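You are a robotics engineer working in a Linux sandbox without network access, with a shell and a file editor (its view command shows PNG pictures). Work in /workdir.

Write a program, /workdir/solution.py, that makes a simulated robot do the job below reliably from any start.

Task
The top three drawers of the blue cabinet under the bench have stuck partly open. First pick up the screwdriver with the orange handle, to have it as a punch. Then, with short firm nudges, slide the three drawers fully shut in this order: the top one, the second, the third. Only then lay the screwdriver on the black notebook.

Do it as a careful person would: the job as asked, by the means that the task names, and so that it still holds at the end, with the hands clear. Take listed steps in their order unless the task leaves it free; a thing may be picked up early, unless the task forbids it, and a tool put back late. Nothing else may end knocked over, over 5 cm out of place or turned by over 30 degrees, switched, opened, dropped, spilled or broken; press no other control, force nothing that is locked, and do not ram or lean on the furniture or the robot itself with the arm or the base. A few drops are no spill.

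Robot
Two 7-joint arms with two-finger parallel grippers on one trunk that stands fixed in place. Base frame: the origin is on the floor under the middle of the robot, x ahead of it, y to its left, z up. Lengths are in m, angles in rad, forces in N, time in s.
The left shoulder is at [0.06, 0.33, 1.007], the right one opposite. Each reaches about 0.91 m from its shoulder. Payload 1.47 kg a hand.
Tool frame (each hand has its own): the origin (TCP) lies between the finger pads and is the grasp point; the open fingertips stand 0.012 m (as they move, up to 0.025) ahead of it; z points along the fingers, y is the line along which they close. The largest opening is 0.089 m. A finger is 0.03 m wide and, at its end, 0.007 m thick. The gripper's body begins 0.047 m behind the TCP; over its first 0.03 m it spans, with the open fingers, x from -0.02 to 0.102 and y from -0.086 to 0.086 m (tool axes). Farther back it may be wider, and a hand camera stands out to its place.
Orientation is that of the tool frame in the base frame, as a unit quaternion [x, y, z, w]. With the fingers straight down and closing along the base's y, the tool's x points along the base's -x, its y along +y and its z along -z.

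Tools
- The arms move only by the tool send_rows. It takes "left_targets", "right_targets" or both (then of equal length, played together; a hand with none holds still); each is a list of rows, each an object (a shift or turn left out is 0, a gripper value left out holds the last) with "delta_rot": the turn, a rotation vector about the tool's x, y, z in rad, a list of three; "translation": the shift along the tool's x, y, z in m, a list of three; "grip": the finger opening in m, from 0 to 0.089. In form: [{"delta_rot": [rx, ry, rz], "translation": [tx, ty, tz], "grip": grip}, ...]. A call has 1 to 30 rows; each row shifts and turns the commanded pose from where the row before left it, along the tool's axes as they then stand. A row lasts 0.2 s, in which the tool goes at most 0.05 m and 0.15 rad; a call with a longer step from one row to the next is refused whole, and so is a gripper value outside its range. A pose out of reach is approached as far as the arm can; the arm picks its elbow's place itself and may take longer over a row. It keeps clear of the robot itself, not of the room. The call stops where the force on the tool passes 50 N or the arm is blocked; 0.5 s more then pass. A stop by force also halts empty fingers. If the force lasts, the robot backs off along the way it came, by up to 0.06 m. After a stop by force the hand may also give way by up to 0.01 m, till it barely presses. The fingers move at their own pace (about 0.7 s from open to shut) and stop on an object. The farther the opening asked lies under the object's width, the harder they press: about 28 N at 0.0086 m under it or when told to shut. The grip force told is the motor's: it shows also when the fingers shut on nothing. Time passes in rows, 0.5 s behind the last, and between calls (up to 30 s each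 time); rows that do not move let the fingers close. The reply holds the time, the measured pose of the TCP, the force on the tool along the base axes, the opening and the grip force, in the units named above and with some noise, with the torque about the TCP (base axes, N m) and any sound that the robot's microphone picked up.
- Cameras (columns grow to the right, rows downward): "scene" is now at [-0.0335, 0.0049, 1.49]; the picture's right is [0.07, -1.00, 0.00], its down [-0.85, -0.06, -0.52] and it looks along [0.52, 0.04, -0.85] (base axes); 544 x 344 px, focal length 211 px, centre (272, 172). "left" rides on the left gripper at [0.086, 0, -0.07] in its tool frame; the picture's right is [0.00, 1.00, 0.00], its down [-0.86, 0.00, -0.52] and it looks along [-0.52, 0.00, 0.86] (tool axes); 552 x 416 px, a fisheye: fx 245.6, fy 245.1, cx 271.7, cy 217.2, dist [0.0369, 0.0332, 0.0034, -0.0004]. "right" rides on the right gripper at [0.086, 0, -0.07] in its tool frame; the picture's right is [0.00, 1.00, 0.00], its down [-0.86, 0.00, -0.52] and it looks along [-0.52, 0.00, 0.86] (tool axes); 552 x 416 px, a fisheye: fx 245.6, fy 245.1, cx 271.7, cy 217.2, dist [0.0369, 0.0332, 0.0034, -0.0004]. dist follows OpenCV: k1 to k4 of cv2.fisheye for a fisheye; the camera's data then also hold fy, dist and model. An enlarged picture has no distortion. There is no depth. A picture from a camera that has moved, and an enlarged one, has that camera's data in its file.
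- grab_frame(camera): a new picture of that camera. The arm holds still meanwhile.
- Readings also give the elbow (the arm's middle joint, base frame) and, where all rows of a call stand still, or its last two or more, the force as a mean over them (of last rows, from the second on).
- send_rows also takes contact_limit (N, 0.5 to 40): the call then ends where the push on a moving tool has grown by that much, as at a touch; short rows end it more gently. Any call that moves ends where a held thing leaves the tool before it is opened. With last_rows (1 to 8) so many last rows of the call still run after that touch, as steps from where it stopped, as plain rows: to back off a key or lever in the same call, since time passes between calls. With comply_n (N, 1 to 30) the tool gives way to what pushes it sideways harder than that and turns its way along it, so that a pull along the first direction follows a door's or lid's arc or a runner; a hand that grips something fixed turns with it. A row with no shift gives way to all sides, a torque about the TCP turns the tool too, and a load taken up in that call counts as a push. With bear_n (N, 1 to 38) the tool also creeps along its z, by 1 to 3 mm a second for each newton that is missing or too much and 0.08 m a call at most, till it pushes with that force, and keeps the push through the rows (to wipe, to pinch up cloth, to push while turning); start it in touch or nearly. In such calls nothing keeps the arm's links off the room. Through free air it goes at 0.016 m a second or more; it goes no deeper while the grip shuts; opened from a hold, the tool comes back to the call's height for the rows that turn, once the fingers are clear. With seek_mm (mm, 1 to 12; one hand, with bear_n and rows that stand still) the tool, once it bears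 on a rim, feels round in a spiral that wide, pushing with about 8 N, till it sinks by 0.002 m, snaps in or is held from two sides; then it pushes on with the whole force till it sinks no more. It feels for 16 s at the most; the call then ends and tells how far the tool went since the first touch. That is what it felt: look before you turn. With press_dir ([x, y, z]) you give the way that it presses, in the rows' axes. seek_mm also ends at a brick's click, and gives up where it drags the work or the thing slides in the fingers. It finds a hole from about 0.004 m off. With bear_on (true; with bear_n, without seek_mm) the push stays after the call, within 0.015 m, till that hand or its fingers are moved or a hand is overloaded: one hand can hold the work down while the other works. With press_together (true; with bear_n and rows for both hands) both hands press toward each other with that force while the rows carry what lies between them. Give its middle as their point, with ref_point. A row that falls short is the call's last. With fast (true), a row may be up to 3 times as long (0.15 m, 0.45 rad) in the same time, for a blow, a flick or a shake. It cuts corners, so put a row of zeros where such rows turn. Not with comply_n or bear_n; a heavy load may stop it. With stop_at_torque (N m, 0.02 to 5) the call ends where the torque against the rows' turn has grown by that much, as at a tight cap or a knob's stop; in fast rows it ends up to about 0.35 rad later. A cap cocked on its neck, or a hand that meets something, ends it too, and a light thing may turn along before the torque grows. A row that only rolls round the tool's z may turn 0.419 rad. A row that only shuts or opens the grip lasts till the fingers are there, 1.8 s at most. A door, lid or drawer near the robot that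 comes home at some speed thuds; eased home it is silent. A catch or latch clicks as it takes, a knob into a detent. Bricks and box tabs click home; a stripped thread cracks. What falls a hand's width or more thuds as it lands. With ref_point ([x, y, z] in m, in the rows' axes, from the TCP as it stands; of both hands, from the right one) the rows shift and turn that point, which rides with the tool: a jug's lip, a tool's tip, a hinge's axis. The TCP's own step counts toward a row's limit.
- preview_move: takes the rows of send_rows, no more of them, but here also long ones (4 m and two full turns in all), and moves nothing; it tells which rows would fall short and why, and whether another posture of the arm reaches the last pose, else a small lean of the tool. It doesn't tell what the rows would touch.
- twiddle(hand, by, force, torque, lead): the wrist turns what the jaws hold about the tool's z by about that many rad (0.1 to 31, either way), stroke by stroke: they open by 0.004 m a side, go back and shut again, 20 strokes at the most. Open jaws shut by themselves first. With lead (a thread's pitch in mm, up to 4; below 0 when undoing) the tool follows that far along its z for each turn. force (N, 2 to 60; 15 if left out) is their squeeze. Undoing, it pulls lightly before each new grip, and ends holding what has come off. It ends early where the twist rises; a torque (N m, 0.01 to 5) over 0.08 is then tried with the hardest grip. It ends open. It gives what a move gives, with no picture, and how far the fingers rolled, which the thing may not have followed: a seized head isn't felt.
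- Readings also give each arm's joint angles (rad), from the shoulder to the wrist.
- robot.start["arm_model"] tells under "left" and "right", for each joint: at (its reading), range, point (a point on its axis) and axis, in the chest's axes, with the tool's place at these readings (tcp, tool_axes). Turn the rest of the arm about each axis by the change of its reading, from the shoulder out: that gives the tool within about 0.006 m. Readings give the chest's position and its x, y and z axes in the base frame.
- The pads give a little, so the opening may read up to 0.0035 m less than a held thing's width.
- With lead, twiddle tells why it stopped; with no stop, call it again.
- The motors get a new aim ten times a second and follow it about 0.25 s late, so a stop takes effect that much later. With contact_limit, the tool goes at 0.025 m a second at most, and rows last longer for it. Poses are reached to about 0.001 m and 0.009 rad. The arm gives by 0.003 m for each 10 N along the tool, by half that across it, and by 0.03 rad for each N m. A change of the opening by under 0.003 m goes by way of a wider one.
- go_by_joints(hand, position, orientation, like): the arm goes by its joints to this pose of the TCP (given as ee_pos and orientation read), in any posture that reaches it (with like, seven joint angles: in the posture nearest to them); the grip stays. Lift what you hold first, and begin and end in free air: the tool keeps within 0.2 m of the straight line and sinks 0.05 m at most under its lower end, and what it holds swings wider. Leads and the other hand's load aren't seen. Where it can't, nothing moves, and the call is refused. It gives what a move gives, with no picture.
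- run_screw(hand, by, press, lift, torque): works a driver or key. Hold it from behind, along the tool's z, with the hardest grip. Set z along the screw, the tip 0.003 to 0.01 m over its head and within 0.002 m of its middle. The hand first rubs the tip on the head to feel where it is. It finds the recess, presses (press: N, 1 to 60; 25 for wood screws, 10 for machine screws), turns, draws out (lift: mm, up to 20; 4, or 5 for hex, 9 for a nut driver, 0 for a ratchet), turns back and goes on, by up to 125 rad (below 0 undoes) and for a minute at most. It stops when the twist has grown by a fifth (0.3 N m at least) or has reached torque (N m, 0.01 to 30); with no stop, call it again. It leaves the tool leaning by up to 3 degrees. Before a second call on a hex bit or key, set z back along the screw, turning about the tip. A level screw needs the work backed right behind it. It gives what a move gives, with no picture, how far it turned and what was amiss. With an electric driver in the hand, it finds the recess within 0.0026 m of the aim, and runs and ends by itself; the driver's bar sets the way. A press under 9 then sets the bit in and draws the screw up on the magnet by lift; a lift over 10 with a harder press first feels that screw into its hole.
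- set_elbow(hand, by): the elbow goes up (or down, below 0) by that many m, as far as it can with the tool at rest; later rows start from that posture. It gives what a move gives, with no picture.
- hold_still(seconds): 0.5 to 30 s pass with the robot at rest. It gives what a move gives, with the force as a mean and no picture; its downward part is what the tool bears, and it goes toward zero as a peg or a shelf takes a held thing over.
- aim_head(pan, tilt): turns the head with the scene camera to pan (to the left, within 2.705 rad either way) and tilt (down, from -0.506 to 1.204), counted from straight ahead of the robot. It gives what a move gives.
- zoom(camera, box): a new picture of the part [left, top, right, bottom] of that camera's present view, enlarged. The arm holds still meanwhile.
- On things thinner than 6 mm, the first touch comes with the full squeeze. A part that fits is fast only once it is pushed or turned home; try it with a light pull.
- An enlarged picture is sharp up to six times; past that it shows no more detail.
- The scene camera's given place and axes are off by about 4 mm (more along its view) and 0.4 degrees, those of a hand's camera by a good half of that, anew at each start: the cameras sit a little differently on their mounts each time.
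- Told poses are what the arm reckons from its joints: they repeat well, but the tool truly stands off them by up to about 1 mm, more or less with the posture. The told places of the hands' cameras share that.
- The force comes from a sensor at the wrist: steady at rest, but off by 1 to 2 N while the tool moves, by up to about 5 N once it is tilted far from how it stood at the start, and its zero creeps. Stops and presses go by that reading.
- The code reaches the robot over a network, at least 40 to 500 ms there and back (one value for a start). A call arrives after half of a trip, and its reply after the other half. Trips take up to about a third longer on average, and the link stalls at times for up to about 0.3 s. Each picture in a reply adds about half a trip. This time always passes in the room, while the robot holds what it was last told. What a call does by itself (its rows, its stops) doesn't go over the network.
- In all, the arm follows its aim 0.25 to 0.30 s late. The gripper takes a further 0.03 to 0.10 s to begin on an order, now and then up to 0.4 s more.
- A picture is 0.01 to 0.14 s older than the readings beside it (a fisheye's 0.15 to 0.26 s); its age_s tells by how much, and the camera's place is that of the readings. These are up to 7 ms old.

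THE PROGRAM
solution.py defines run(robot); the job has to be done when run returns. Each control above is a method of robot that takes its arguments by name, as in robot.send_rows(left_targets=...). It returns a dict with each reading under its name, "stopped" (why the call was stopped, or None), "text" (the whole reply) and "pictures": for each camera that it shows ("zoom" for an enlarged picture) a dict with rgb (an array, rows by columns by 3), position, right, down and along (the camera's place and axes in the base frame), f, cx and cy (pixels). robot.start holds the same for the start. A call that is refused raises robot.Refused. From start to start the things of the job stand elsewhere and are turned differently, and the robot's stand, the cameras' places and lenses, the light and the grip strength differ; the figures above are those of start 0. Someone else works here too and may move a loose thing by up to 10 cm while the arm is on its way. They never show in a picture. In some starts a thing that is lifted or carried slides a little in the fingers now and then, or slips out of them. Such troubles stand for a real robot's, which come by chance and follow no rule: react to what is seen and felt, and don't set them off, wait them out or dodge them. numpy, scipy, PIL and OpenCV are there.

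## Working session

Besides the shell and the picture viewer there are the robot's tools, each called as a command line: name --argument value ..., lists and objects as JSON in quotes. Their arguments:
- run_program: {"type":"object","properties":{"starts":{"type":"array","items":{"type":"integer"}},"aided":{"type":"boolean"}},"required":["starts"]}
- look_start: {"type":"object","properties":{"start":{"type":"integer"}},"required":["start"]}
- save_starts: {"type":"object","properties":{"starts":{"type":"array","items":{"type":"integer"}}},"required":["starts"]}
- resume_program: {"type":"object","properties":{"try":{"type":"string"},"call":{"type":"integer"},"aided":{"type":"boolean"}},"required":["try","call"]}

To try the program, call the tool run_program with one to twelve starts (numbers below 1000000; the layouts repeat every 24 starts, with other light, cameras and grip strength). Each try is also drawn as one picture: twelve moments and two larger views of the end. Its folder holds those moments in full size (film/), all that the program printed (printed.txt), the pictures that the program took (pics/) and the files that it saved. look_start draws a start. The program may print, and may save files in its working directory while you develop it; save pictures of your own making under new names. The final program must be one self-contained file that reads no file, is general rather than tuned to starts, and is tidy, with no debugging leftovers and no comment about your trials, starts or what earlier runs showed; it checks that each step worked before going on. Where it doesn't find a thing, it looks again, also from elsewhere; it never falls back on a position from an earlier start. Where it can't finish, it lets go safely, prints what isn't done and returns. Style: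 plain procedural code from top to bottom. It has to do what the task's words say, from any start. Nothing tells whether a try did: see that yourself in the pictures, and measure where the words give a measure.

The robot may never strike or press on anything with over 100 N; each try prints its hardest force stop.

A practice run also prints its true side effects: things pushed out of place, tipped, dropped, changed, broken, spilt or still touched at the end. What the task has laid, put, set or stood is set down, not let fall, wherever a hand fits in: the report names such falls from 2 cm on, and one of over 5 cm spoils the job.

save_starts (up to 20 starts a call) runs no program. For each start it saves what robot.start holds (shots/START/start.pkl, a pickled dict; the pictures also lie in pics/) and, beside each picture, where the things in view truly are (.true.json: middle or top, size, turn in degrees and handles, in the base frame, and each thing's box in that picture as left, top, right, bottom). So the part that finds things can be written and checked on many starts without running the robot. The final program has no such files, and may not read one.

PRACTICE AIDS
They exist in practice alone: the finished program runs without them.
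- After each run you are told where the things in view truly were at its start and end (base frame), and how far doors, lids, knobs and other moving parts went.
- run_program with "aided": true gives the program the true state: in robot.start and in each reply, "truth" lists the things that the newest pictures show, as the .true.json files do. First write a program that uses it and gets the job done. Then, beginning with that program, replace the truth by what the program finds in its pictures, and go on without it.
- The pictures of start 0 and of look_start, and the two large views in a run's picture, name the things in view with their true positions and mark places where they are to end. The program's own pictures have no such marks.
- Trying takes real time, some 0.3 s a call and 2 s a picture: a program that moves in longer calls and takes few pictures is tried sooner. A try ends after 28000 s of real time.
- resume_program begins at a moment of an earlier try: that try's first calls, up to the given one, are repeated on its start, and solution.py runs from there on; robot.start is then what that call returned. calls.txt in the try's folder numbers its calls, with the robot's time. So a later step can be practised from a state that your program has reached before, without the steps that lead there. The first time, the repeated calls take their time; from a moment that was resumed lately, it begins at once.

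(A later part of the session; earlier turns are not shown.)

```bash
cd /workdir && ls && wc -l src/*.py && cat src/a_model.py
```

```text
base.py
build.sh
dev.py
exp.py
force_tail.py
geo.py
hs0.png
hs1.png
hs2.png
hs3.png
lg.sh
m.png
m2.png
mont.py
pics
resume_tail.py
runs
sheet0.png
sheet1.png
shots
solution.py
src
start0
summ.py
summ2.py
t15.py
t_box.py
t_chain.py
t_data.py
t_mark.py
t_mc.py
t_or.py
t_plan.py
t_prof.py
t_see.py
t_shape.py
t_shift.py
truth.py
  294 src/a_model.py
  260 src/b_see.py
  330 src/c_plan.py
   76 src/d_move.py
  299 src/e_steps.py
   27 src/k.py
   83 src/z_dev.py
 1369 total
"""Nudge three drawers shut with a screwdriver's tip, then lay the screwdriver on the notebook.

Bench frame: u runs from the bench's front edge into the bench, v along that edge to the left
from the middle of the cabinet, z up from the floor. The screwdriver's pose is a pair: the middle
of its grip and the unit vector toward its tip. Its `hold` is that pair in the tool frame.
"""
import itertools

import cv2
import numpy as np
from scipy import ndimage
from scipy.optimize import minimize
from scipy.signal import find_peaks
from scipy.spatial.transform import Rotation

HANDS = ("left", "right")
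OTHER = {"left": "right", "right": "left"}
UP = np.array([0.0, 0.0, 1.0])

# Sizes of the furniture and of the things, in m.
BENCH_TOP = 0.90
DRAWERS = ("top", "second", "third")
LIP_MIDDLE = (0.7365, 0.6645, 0.5925)  # height of the front lip of each drawer's pull
LIP_SHUT = 0.021  # how far a shut drawer's lip lies behind the bench's edge
LIP_TALL, PULL_DEEP, PULL_LONG, CABINET_WIDE = 0.018, 0.034, 0.57, 0.63
BOOK_LONG, BOOK_WIDE, BOOK_THICK = 0.21, 0.155, 0.013
TIP, MIDDLE, BUTT = 0.158, 0.056, -0.045  # along the screwdriver, from the middle of its grip
REST_HEIGHT, REST_PITCH = 0.015, 0.065  # it lies with its axis this high and its tip a little down
HANDLE_PARTS = (  # orange or not, and the outline as (place along the axis, radius)
    (True, ((-0.045, 0.0088), (-0.0435, 0.0116), (-0.040, 0.0152), (-0.035, 0.0158), (-0.0284, 0.0164))),
    (False, ((-0.0284, 0.0164), (-0.012, 0.0163), (0.004, 0.0164), (0.018, 0.0148), (0.0322, 0.0118))),
    (True, ((0.0322, 0.0118), (0.046, 0.0128), (0.0518, 0.013), (0.0553, 0.0112), (0.0568, 0.0058))),
)

WIDEST_GAP, WIDE_GAP, NARROW_GAP = 0.080, 0.060, 0.045  # finger openings round the handle
HELD_GAP = (0.022, 0.039)  # readings that mean the handle is between the fingers
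FINGER_AHEAD = 0.0245  # fingertips ahead of the TCP when they hold the handle
FINGER_WIDE = 0.03
CAMERA = np.array([0.086, 0.0, -0.07])  # in the tool frame
WRIST_BEHIND, WRIST_REACH = 0.28, 0.72  # a rough test of reach
LEANS = (0.0, -0.17, 0.17, -0.3, 0.3)  # rolls of the hand about the lying screwdriver
HOVER = 0.09  # approaches begin this far back along the fingers
NUDGE, DRAW_BACK, STAND_OFF = 0.025, 0.010, 0.018
EASE = 0.008  # the nudges end this far short of home, and a light touch does the rest
MIN_CLEAR, GOOD_CLEAR = 0.008, 0.035
REGRASP = 8.0  # cost of setting the screwdriver down for a new grasp, on the scale of the planner's dislikes


class Stuck(Exception):
    """The job cannot go on."""


class Setback(Exception):
    """A step did not work out; the job goes on from a fresh look."""


class Refusal(Setback):
    """The robot would not make a move."""


# ---------------------------------------------------------------- geometry

def unit(vector):
    return vector / np.linalg.norm(vector, axis=-1, keepdims=True)


def heading(yaw, pitch=0.0):
    """Unit vectors at a yaw about the vertical and a pitch below the level."""
    yaw, pitch = np.broadcast_arrays(yaw, pitch)
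    return np.stack([np.cos(yaw) * np.cos(pitch), np.sin(yaw) * np.cos(pitch), -np.sin(pitch)], -1)


def yaw_of(vector):
    return np.arctan2(vector[..., 1], vector[..., 0])


def level_axes(yaw):
    return Rotation.from_euler("z", yaw).as_matrix()


def wrap(angle):
    return (angle + np.pi) % (2 * np.pi) - np.pi


def combinations(*values):
    """All combinations of the values, as one array for each argument."""
    return np.array(list(itertools.product(*values)), float).T


def from_bench(job, u, v, z):
    return job["origin"] + np.stack(np.broadcast_arrays(u, v, z), -1) @ level_axes(job["yaw"]).T


def to_bench(job, points):
    return (points - job["origin"]) @ level_axes(job["yaw"])


def tip_of(pose):
    return pose[0] + TIP * pose[1]


def hand_rotation(hold_axis, axis, roll):
    """Tool orientations that lay the held axis along `axis`, rolled about it from fingers-down."""
    level = unit(np.cross(UP, axis)) * -np.sign(hold_axis[0])
    roll = np.asarray(roll)[..., None]
    closing = level * np.cos(roll) + np.cross(axis, level) * np.sin(roll)
    across = unit(np.array([0.0, 1.0, 0.0]) - hold_axis[1] * hold_axis)
    in_tool = np.array([hold_axis, across, np.cross(hold_axis, across)])
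    return np.stack(np.broadcast_arrays(axis, closing, np.cross(axis, closing)), -1) @ in_tool


# ---------------------------------------------------------------- the arms

def build_arm(start, hand):
    """Joint axes in the base frame, and balls (link, centre, radius) that enclose the links."""
    model = start["arm_model"][hand]
    chest, turn = np.array(start["chest position"]), np.array(start["chest axes"]).T
    point, axis = np.array(model["point"]) @ turn.T + chest, unit(np.array(model["axis"]) @ turn.T)
    tool = Rotation.from_matrix(turn @ np.array(model["tool_axes"]).T).as_matrix()
    shoulder, elbow, wrist, flange = point[[1, 3, 4, 6]]
    knee = wrist + (elbow - wrist) @ axis[4] * axis[4]
    crown = flange + (wrist - flange) @ tool[:, 2] * tool[:, 2]
    balls = [(0, shoulder - drop * UP, 0.06) for drop in (0.0, 0.08, 0.16, 0.23)]
    balls += [(2, shoulder + part * (elbow - shoulder), 0.055) for part in (0.55, 0.8, 1.0)]
    balls += [(3, knee + part * (wrist - knee), 0.05) for part in (0.15, 0.3, 0.45)]
    balls += [(5, wrist, 0.045), (5, crown, 0.05), (5, (crown + flange) / 2, 0.045), (5, flange, 0.042)]
    for side in (-1, 1):
        balls += [(1, shoulder + part * (point[2] - shoulder) + side * 0.07 * axis[1], 0.055) for part in (0, 0.35)]
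        balls += [(3, centre + side * 0.06 * axis[3], 0.05) for centre in (elbow, knee)]
        balls += [(4, knee + part * (wrist - knee) + side * wide * axis[5], 0.043)
                  for part, wide in ((0.6, 0.02), (0.8, 0.04), (1.0, 0.05))]
    link, centre, radius = map(np.array, zip(*sorted(balls, key=lambda ball: ball[0])))
    return {"at": np.array(model["at"]), "range": np.array(model["range"]), "point": point, "axis": axis,
            "skew": [np.cross(np.eye(3), a) for a in axis], "tcp": turn @ model["tcp"] + chest, "tool": tool,
            "link": link, "centre": centre, "radius": radius}


def link_poses(arm, joints):
    """Rotation and shift of each link away from the model's posture, for any array of postures."""
    turn, shift, poses = np.eye(3), np.zeros(3), []
    for j, skew in enumerate(arm["skew"]):
        angle = (joints[..., j] - arm["at"][j])[..., None, None]
        after = turn @ (np.eye(3) + np.sin(angle) * skew + (1 - np.cos(angle)) * (skew @ skew))
        turn, shift = after, shift + (turn - after) @ arm["point"][j]
        poses.append((turn, shift))
    return poses


def tool_pose(arm, joints):
    turn, shift = link_poses(arm, joints)[-1]
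    return turn @ arm["tcp"] + shift, turn @ arm["tool"]


def converge(arm, joints, position, rotation, steps):
    """Least-motion inverse kinematics from the given postures; also tells which of them arrived."""
    for _ in range(steps):
        poses = link_poses(arm, joints)
        tcp, now = poses[-1][0] @ arm["tcp"] + poses[-1][1], poses[-1][0] @ arm["tool"]
        axes = np.stack([turn @ a for (turn, _), a in zip(poses, arm["axis"])], -2)
        pivots = np.stack([turn @ p + shift for (turn, shift), p in zip(poses, arm["point"])], -2)
        rates = np.concatenate([np.cross(axes, tcp[..., None, :] - pivots), 0.3 * axes], -1)
        error = np.concatenate([position - tcp, 0.15 * np.cross(now, rotation, axis=-2).sum(-1)], -1)
        step = (rates @ np.linalg.solve(rates.swapaxes(-1, -2) @ rates + 2e-4 * np.eye(6), error[..., None]))[..., 0]
        joints = joints + step / np.maximum(1, np.abs(step).max(-1, keepdims=True) / 0.5)
    facing = (now * rotation).sum((-1, -2)) > 2.9
    return joints, facing & (np.linalg.norm(error, axis=-1) < 0.002)


def postures(arm, position, rotation):
    """For each pose, several postures that reach it, with the elbow up and swung to either side."""
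    swing = np.array([0.0, -0.6, 0.6, -1.2, 1.2])
    joints = np.tile([0.0, 0.5, 0.0, 1.7, 0.0, 1.1, 0.0], (len(position), len(swing), 1))
    position, rotation = position[:, None], rotation[:, None]
    joints[..., 0] = yaw_of(position - arm["point"][0]) * arm["axis"][0][2] + swing
    joints[..., 2] = -swing
    twist = tool_pose(arm, joints)[1].swapaxes(-1, -2) @ rotation
    joints[..., 6] = (np.arctan2(twist[..., 1, 0] - twist[..., 0, 1], twist[..., 0, 0] + twist[..., 1, 1])
                      * (arm["axis"][6] @ arm["tool"][:, 2]))
    joints, reached = converge(arm, joints, position, rotation, 14)
    return wrap(joints), reached


def hand_balls(gap, hold=None):
    """Balls round a hand and what it holds, in the tool frame: x, y, z, radius, and 1 for a part that may touch."""
    balls = [(0, 0, -0.10, 0.036, 0), (0, 0, -0.068, 0.026, 0), (-0.047, 0, -0.088, 0.024, 0),
             (-0.047, 0, -0.11, 0.024, 0), (0.093, 0, -0.081, 0.022, 0), (0.062, 0, -0.10, 0.014, 0)]
    for side in (-1, 1):
        balls += [(0, side * 0.048, -0.165, 0.018, 0), (0, side * 0.02, -0.135, 0.04, 0),
                  (0, side * 0.025, -0.10, 0.036, 0), (0, side * 0.03, -0.068, 0.026, 0),
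                  (0, side * (gap / 2 + 0.028), -0.05, 0.02, 0), (0, side * (gap / 2 + 0.01), -0.022, 0.018, 0)]
        balls += [(x, side * (gap / 2 - 0.001), z, 0.01, 1) for x in (-0.008, 0.008) for z in (-0.002, 0.014)]
    if hold is not None:
        balls += [(*(hold[0] + along * hold[1]), 0.018, 1) for along in (-0.03, -0.005, 0.02, 0.043)]
        balls += [(*(hold[0] + along * hold[1]), 0.004, 1) for along in np.linspace(0.07, TIP - 0.003, 5)]
    return np.array(balls)


def arm_centres(arm, joints):
    poses = link_poses(arm, joints)
    return np.concatenate([arm["centre"][arm["link"] == j] @ turn.swapaxes(-1, -2) + shift[..., None, :]
                           for j, (turn, shift) in enumerate(poses[:6])], -2)


def hand_centres(balls, position, rotation):
    return balls[:, :3] @ rotation.swapaxes(-1, -2) + position[..., None, :]


def joints_now(job, hand):
    return np.array(job["reading"][hand + "_joint angles"])


def pose_now(job, hand):
    reading = job["reading"]
    return np.array(reading[hand + "_ee_pos"]), Rotation.from_quat(reading[hand + "_orientation"]).as_matrix()


def balls_now(job, hand):
    return hand_balls(job["reading"][hand + "_finger_gap"], job["hold"] if job["holder"] == hand else None)


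def body_now(job, hand):
    """Centres and radii of the balls round a whole arm as it stands."""
    arm, balls = job["arms"][hand], balls_now(job, hand)
    return (np.vstack([arm_centres(arm, joints_now(job, hand)), hand_centres(balls, *pose_now(job, hand))]),
            np.concatenate([arm["radius"], balls[:, 3]]))


# ---------------------------------------------------------------- the room

def obstacles(job, touch=(), openings=None):
    """Boxes to keep clear of, as (origin, axes, low corner, high corner, whether tips may touch it)."""
    robot, bench = (np.zeros(3), np.eye(3)), (job["origin"], level_axes(job["yaw"]))
    boxes = [("stand", *robot, (-0.14, -0.465, 0.68), (0.163, 0.465, 0.74)),
             ("stand", *robot, (-0.09, -0.09, 0.0), (0.09, 0.09, 0.68)),
             ("mast", *robot, (-0.14, -0.035, 0.74), (-0.065, 0.035, 1.45)),
             ("head", *robot, (-0.16, -0.08, 1.42), (0.02, 0.08, 1.58)),
             ("cabinet", *bench, (LIP_SHUT, -3, 0.0), (3, 3, 0.82)),
             ("bench", *bench, (0.0, -3, 0.82), (3, 3, BENCH_TOP)),
             ("console", *bench, (0.279, 0.18, BENCH_TOP), (3, 0.54, 0.955)),
             ("stop button", *bench, (0.298, 0.21, BENCH_TOP), (3, 0.26, 0.992)),
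             ("gauge", *bench, (0.29, 0.04, BENCH_TOP), (3, 0.15, 0.945)),
             ("gauge", *bench, (0.32, 0.055, BENCH_TOP), (3, 0.135, 1.12)),
             ("scale and buttons", *bench, (0.28, -3, BENCH_TOP), (3, 3, 0.925)),
             ("bath", *bench, (0.285, -0.41, BENCH_TOP), (3, -0.22, 0.965)),
             ("bath's knobs", *bench, (0.298, -0.42, BENCH_TOP), (3, -0.21, 0.978)),
             ("console's knobs", *bench, (0.298, 0.18, BENCH_TOP), (3, 0.54, 0.978)),
             ("bath", *bench, (0.335, -3, BENCH_TOP), (3, -0.2, 1.06)),
             ("console", *bench, (0.335, 0.04, BENCH_TOP), (3, 3, 1.06)),
             ("bottles", *bench, (0.42, -3, BENCH_TOP), (3, 3, 1.2)),
             ("blower", *bench, (0.27, -3, BENCH_TOP), (3, -0.46, 1.16)),
             ("wall", *bench, (0.28, 0.66, BENCH_TOP), (3, 3, 3)),
             ("wall", *bench, (0.48, -3, BENCH_TOP), (3, 3, 3))]
    for name, height, opening in zip(DRAWERS, LIP_MIDDLE, job["openings"] if openings is None else openings):
        boxes.append((name, *bench, (LIP_SHUT - opening, -CABINET_WIDE / 2, height - 0.057),
                      (0.1, CABINET_WIDE / 2, height + 0.014)))
    if job["book"] is not None:
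        boxes.append(("notebook", job["book"][0], level_axes(job["book"][1]),
                      (-BOOK_LONG / 2, -BOOK_WIDE / 2, -BOOK_THICK), (BOOK_LONG / 2, BOOK_WIDE / 2, 0.0)))
    if not touch:
        boxes.append(("loose things", *bench, (0.0, -3, BENCH_TOP), (3, 3, BENCH_TOP + 0.04)))
    return [(origin, axes, np.array(low), np.array(high), name in touch) for name, origin, axes, low, high in boxes]


def box_clearance(boxes, centres, radii, may_touch):
    least = np.full(centres.shape[:-2], np.inf)
    for origin, axes, low, high, touchable in boxes:
        local = (centres.reshape(-1, 3) - origin) @ axes
        outside = local - np.clip(local, low, high)
        distance = np.sqrt(np.einsum("ij,ij->i", outside, outside)).reshape(centres.shape[:-1]) - radii
        least = np.minimum(least, (distance + touchable * may_touch).min(-1))
    return least


def ball_clearance(centres, radii, others, other_radii):
    squares = ((centres ** 2).sum(-1)[..., None] + (others ** 2).sum(-1)[..., None, :]
               - 2 * centres @ others.swapaxes(-1, -2))
    return (np.sqrt(np.abs(squares)) - radii[:, None] - other_radii).min((-1, -2))


def clearance(job, hand, joints, balls, boxes, other_arm=True):
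    """Least distance of an arm in these postures from the room, from itself and from the other arm."""
    arm = job["arms"][hand]
    centres = np.concatenate([arm_centres(arm, joints), hand_centres(balls, *tool_pose(arm, joints))], -2)
    radii = np.concatenate([arm["radius"], balls[:, 3]])
    may_touch = np.concatenate([np.zeros(len(arm["radius"])), balls[:, 4]])
    shoulder, upper, inner, wrist = np.searchsorted(arm["link"], [1, 2, 3, 4])
    # The shoulder cannot get out of the way, so it is allowed nearer to the room.
    room_radii = radii - (np.arange(len(radii)) < upper) * (GOOD_CLEAR - MIN_CLEAR)
    least = np.minimum(box_clearance(boxes, centres[..., shoulder:, :], room_radii[shoulder:], may_touch[shoulder:]),
                       ball_clearance(centres[..., wrist:, :], radii[wrist:], centres[..., :inner, :], radii[:inner]))
    others, other_radii = (part if other_arm else part[:shoulder] for part in body_now(job, OTHER[hand]))
    return np.minimum(least, ball_clearance(centres, radii, others, other_radii) - 0.02)
```

```bash
cd /workdir && cat src/b_see.py
```

```text
# ---------------------------------------------------------------- seeing

def project(picture, points):
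    """Pixels of points in a hand's fisheye picture, and their angles off its axis."""
    offset = points - picture["position"]
    x, y, z = offset @ picture["right"], offset @ picture["down"], offset @ picture["along"]
    radius = np.hypot(x, y) + 1e-9
    angle = np.arctan2(radius, z)
    scale = angle * np.polyval([*picture["dist"][::-1], 1], angle ** 2) / radius
    return np.stack([picture["cx"] + picture["f"] * scale * x, picture["cy"] + picture["fy"] * scale * y], -1), angle


def sample(job, picture, image, points):
    """What `image` shows at a grid of points; NaN where they are out of view or behind the robot."""
    pixels, angle = project(picture, points)
    values = cv2.remap(image.astype(np.float32), pixels.astype(np.float32), None, cv2.INTER_LINEAR,
                       borderValue=float("nan"))
    centres, radii = (np.concatenate(parts) for parts in zip(*(body_now(job, hand) for hand in HANDS)))
    offset = centres - picture["position"]
    distance = np.linalg.norm(offset, axis=1)
    ahead = (distance > 0.05) & (distance > radii) & (offset @ picture["along"] > 0)
    cosines = unit(points - picture["position"]) @ unit(offset[ahead]).T
    hidden = (cosines > np.sqrt(1 - (radii[ahead] / distance[ahead]) ** 2)).any(-1)
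    values[hidden | (angle > 1.08)] = np.nan
    return values


def log_colours(picture):
    """Logarithms of red, green and blue, with the picture's colour cast taken out."""
    colours = np.log(cv2.GaussianBlur(picture["rgb"].astype(np.float32), (0, 0), 0.6) + 6)
    grey = colours.mean(-1, keepdims=True)
    lit = (grey[..., 0] > np.percentile(grey, 50)) & (picture["rgb"].max(-1) < 252)
    return colours - np.median((colours - grey)[lit], axis=0)


def blueness(picture):
    red, _, blue = np.moveaxis(log_colours(picture), -1, 0)
    return ((blue - red > 0.4) & (red < np.log(75))).astype(np.float32)


def orangeness(picture):
    red, green, blue = np.moveaxis(log_colours(picture), -1, 0)
    hue_fits = (red - green > 0.45 * (green - blue)) & (green - blue > 0.2 * (red - green)) & (red > np.log(35))
    pale = np.clip((red - np.log(110)) / 0.5, 0, 1)
    return np.clip((red - blue) / (0.5 - 0.25 * pale) * 2 - 1.5, 0, 1) * hue_fits


def known_mean(values, axis):
    return np.nansum(values, axis) / np.maximum(np.isfinite(values).sum(axis), 1)


def find_bench(job, pictures):
    """Set the bench frame by the longest straight step from dark to bright at the height of the bench top."""
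    cell = 0.004
    x, y = np.meshgrid(np.arange(-0.4, 1.4, cell), np.arange(-1.2, 1.2, cell), indexing="ij")
    plans = [sample(job, picture, log_colours(picture).mean(-1), np.stack([x, y, np.full_like(x, BENCH_TOP)], -1))
             for picture in pictures]
    u, v = np.meshgrid(np.arange(0.2, 0.95, cell), np.arange(-0.9, 0.9, 0.012), indexing="ij")
    best = (0.0, 0.0, 0.0)
    for yaw in np.radians(np.arange(-75, 75.1, 1.0)):
        rows = ((u * np.cos(yaw) - v * np.sin(yaw) - x[0, 0]) / cell).astype(np.float32)
        columns = ((u * np.sin(yaw) + v * np.cos(yaw) - y[0, 0]) / cell).astype(np.float32)
        strips = np.array([cv2.remap(plan, columns, rows, cv2.INTER_LINEAR, borderValue=float("nan"))
                           for plan in plans])
        steps = np.nansum(np.clip(strips[:, 4:] - strips[:, :-4], -0.6, 0.6), (0, 2))
        best = max(best, (steps.max(), yaw, u[np.argmax(steps) + 2, 0]))
    job["yaw"], job["origin"] = best[1], best[2] * heading(best[1])
    if not refine_edge(job, pictures):
        return False
    u, v = np.meshgrid(np.arange(-0.16, -0.01, cell), np.arange(-1.0, 1.0, cell), indexing="ij")
    blue = sum(np.nan_to_num(sample(job, picture, blueness(picture), from_bench(job, u + 0.06, v, LIP_MIDDLE[0])))
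               for picture in pictures)
    cover = ndimage.uniform_filter1d(np.minimum(blue.sum(0), 3) / 3, int(CABINET_WIDE / cell))
    job["origin"] = from_bench(job, 0.0, np.median(v[0, cover > cover.max() - 0.02]), 0.0)
    return cover.max() > 0.4


def refine_edge(job, pictures):
    """Fit the bench frame closely to the edge of the bench top."""
    u, v = np.meshgrid(np.arange(-0.02, 0.0205, 0.001), np.arange(-0.6, 0.6, 0.01), indexing="ij")
    found = []
    for picture in pictures:
        light = sample(job, picture, picture["rgb"].mean(-1), from_bench(job, u, v, BENCH_TOP))
        for profile, along in zip(light.T, v[0]):
            if np.isfinite(profile).all() and profile[-8:].mean() > 1.5 * profile[:12].mean():
                slope = ndimage.gaussian_filter1d(profile, 1.5, order=1)
                weight = np.maximum(slope - 0.6 * slope.max(), 0)
                found.append((along, weight @ u[:, 0] / weight.sum()))
    if len(found) < 25:
        return False
    along, depth = np.array(found).T
    weight = np.ones(len(found))
    for _ in range(6):
        slope, offset = np.polyfit(along, depth, 1, w=weight)
        weight = 1 / np.hypot(1, (depth - slope * along - offset) / 0.001)
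    job["origin"], job["yaw"] = from_bench(job, offset, 0.0, 0.0), job["yaw"] - np.arctan(slope)
    return True


def find_openings(job, picture):
    """How far each drawer stands out, from the front edges of the silver pulls under the bench; None if unclear."""
    eye_u, _, eye_z = to_bench(job, picture["position"])
    slopes = np.arange((0.05 - eye_u) / (eye_z - 0.775), (-0.2 - eye_u) / (eye_z - 0.55), -0.001)
    slope, v = np.meshgrid(slopes, np.linspace(-0.22, 0.22, 45), indexing="ij")
    points, colours = from_bench(job, eye_u + slope * (eye_z - 0.66), v, 0.66), log_colours(picture)
    red, blue = (sample(job, picture, colours[..., channel], points) for channel in (0, 2))
    seen = np.isfinite(red).sum(1) >= 5
    if seen.mean() < 0.7:
        return None
    red, blue = (np.interp(np.arange(len(seen)), np.flatnonzero(seen), np.nanmedian(rows[seen], 1))
                 for rows in (red, blue))
    edges = find_peaks(-ndimage.gaussian_filter1d(red, 3, order=1), height=0.008)[0]
    edges, openings = edges[red[edges] > red.max() - 1.7], []
    for height in LIP_MIDDLE:
        places = eye_u + slopes * (eye_z - height - LIP_TALL / 2)
        for edge in edges[places[edges] < LIP_SHUT + 0.006]:
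            pull = (places > places[edge]) & (places < places[edge] + 0.6 * PULL_DEEP)
            if (blue - red)[pull].max() < 0.3 and red[pull].min() > red[edge] - 0.8:
                break
        else:
            return None
        openings.append(LIP_SHUT - places[edge])
        edges = edges[places[edges] < places[edge] - 0.6 * PULL_DEEP]
    return np.array(openings)


def centre_cabinet(job, picture, opening):
    """Move the bench frame along the edge to the middle of the top pull, where silver lies before blue."""
    cell, lip, top = 0.003, LIP_SHUT - opening, LIP_MIDDLE[0] + LIP_TALL / 2
    u, v = np.meshgrid(np.linspace(0.008, 0.026, 5), np.arange(-0.6, 0.6, cell), indexing="ij")
    red = log_colours(picture)[..., 0]
    step = known_mean(sample(job, picture, red, from_bench(job, lip + u, v, top))
                      - sample(job, picture, red, from_bench(job, lip + PULL_DEEP + u, v, top)), 0)
    cover = ndimage.uniform_filter1d(np.clip(step, 0, 0.8) / 0.8, int(PULL_LONG / cell))
    job["origin"] = from_bench(job, 0.0, v[0, np.argmax(cover)], 0.0)
    return cover.max() > 0.75


def find_notebook(job, picture):
    """Middle of the top and yaw of the long side of the dark rectangle on the bench; None if unseen."""
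    cell, top = 0.004, BENCH_TOP + BOOK_THICK
    grey = log_colours(picture).mean(-1)
    u, v = np.meshgrid(np.arange(-0.06, 0.34, cell), np.arange(-0.85, 0.85, cell), indexing="ij")
    plan = sample(job, picture, grey, from_bench(job, u, v, top - BOOK_THICK / 2))
    plan[(u < 0.0) | (u > 0.265)] = np.nan
    side, along = np.repeat([[1, 0], [0, 1], [-1, 0], [0, -1]], 16, axis=0), np.tile(np.linspace(-0.9, 0.9, 16), 4)
    outline = (side + along[:, None] * side[:, ::-1]) * [BOOK_LONG / 2, BOOK_WIDE / 2]

    def contrast(middle, yaw, reach):
        turn = level_axes(yaw)[:2, :2]
        inside, outside = (ndimage.map_coordinates(
            plan, np.moveaxis((middle[..., None, :] + (outline + way * reach * side) @ turn.T - [u[0, 0], v[0, 0]])
                              / cell, -1, 0), order=1, cval=np.nan) for way in (-1, 1))
        return np.clip(outside - inside, -0.45, 0.45) / 0.45

    middles = np.stack([u, v], -1)[25:75:2, ::2].reshape(-1, 2)
    scores = [(np.nansum(contrast(middles, yaw, 0.012), -1), yaw) for yaw in np.radians(np.arange(0, 180, 6))]
    score, yaw = max(scores, key=lambda pair: pair[0].max())
    start = np.array([*middles[np.argmax(score)], yaw])
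    fit = minimize(lambda pose: -np.nansum(contrast(pose[:2], pose[2], 0.005)), start, method="Nelder-Mead",
                   options={"initial_simplex": np.vstack([start, start + np.diag([0.006, 0.006, 0.06])])}).x
    edges = contrast(fit[:2], fit[2], 0.009).reshape(4, -1)
    plain = np.nansum(edges, 1) > 4
    if np.nansum(edges) < 22 or np.nanmean(edges) < 0.65 or not (plain[::2].any() and plain[1::2].any()):
        return None
    return from_bench(job, fit[0], fit[1], top), job["yaw"] + fit[2]


def fit_handle(picture, pose_of, starts, steps):
    """Fit a drawing of the handle to the orange in a picture.

    Gives the pose, the shares of the drawn butt and collar that lie on orange, and the area that fits.
    """
    ring = np.linspace(0, 2 * np.pi, 20, endpoint=False)[:, None, None]
    along, radius = np.array([outline for _, outline in HANDLE_PARTS]).reshape(-1, 2).T[..., None]

    def outlines(values):
        middle, axis = pose_of(values)
        across = unit(np.cross(axis, picture["position"] - middle))
        points = middle + along * axis + radius * (np.cos(ring) * across + np.sin(ring) * np.cross(axis, across))
        pixels = project(picture, points)[0].swapaxes(0, 1).reshape(len(HANDLE_PARTS), -1, 2)
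        distances = np.abs(along.reshape(len(HANDLE_PARTS), -1).mean(1) - (picture["position"] - middle) @ axis)
        return pixels, np.argsort(-distances)

    corners = np.concatenate([outlines(start)[0].reshape(-1, 2) for start in starts])
    size = np.ptp(corners, axis=0)
    low, scale = corners.min(0) - 0.2 * size.max(), 300 / size.max()
    shape = tuple(int(n) for n in (size + 0.4 * size.max()) * scale)
    gain = cv2.warpAffine(2 * orangeness(picture).astype(np.float32) - 1,
                          np.column_stack([scale * np.eye(2), -scale * low]), shape)

    def drawing(values):
        pixels, far_to_near = outlines(values)
        canvas = np.zeros(gain.shape, np.uint8)
        for part in far_to_near:
            hull = cv2.convexHull(np.round(np.clip((pixels[part] - low) * scale, -2000, 2000) * 16).astype(np.int32))
            cv2.fillConvexPoly(canvas, hull, int(part + 1) * HANDLE_PARTS[part][0], shift=4)
        return canvas

    def misfit(values):
        canvas = drawing(values)
        return -cv2.mean(gain, canvas)[0] * cv2.countNonZero(canvas)

    def descend(start, reach):
        simplex = np.vstack([start, start + reach * np.diag(steps)])
        return minimize(misfit, start, method="Nelder-Mead",
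                        options={"initial_simplex": simplex, "xatol": 2e-4, "fatol": 3, "maxfev": 300}).x

    best = descend(min((descend(start, 1) for start in sorted(starts, key=misfit)[:3]), key=misfit), -0.5)
    canvas = drawing(best)
    shares = [(gain[canvas == label] > 0).sum() / max((canvas == label).sum(), 1) for label in (1, 3)]
    return pose_of(best), shares, -misfit(best) / scale ** 2


def on_notebook(job, point, margin=0.0):
    if job["book"] is None:
        return np.zeros(point.shape[:-1], bool)
    local = (point - job["book"][0]) @ level_axes(job["book"][1])
    return (np.abs(local[..., :2]) < np.array([BOOK_LONG, BOOK_WIDE]) / 2 - margin).all(-1)


def fit_lying(job, picture, middle, yaw):
    """Fit the handle as it lies on the bench or the notebook, beginning at this place and yaw."""
    height = BENCH_TOP + REST_HEIGHT + BOOK_THICK * on_notebook(job, middle)
    return fit_handle(picture, lambda values: (np.array([*values[:2], height]), heading(values[2], REST_PITCH)),
                      [np.array([*middle[:2], yaw])], [0.004, 0.004, 0.06])


def find_screwdriver(job, picture):
    """Pose of the screwdriver lying on the bench, from its two orange ends; None if unseen."""
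    cell = 0.002
    u, v = np.meshgrid(np.arange(-0.05, 0.36, cell), np.arange(-0.85, 0.85, cell), indexing="ij")
    points = from_bench(job, u, v, BENCH_TOP + REST_HEIGHT)
    labels, count = ndimage.label(np.nan_to_num(sample(job, picture, orangeness(picture), points)) > 0.5)
    spots = [points[labels == label].mean(0) for label in range(1, count + 1)
             if 5e-5 < (labels == label).sum() * cell ** 2 < 4e-3]
    best = (0.0, None)
    for butt, collar in itertools.permutations(spots, 2):
        if 0.055 < np.linalg.norm(collar - butt) < 0.12:
            pose, shares, area = fit_lying(job, picture, 0.55 * butt + 0.45 * collar, yaw_of(collar - butt))
            if min(shares) > 0.35 and max(shares) > 0.7 and area > best[0]:
                best = (area, pose)
    return best[1]


def find_hold(job, picture, hand, guess):
    """The screwdriver's pose in the tool frame, seen by the hand that holds it; None if unseen."""
    position, rotation = pose_now(job, hand)
    way = np.sign(guess[1][0])

    def pose_of(values):
        axis = unit(np.array([way * np.cos(values[3]), values[4], np.sin(values[3])]))
        return position + rotation @ values[:3], rotation @ axis

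    starts = [np.array([*(guess[0] + slide * guess[1]), np.arcsin(guess[1][2]) + pitch, guess[1][1]])
              for slide in (-0.016, -0.008, 0, 0.008, 0.016) for pitch in np.linspace(-0.6, 0.6, 9)]
    (middle, axis), shares, _ = fit_handle(picture, pose_of, starts, [0.003, 0.002, 0.003, 0.05, 0.02])
    if max(shares) < 0.75:
        return None
    return (middle - position) @ rotation * [1, 0, 1], axis @ rotation
```

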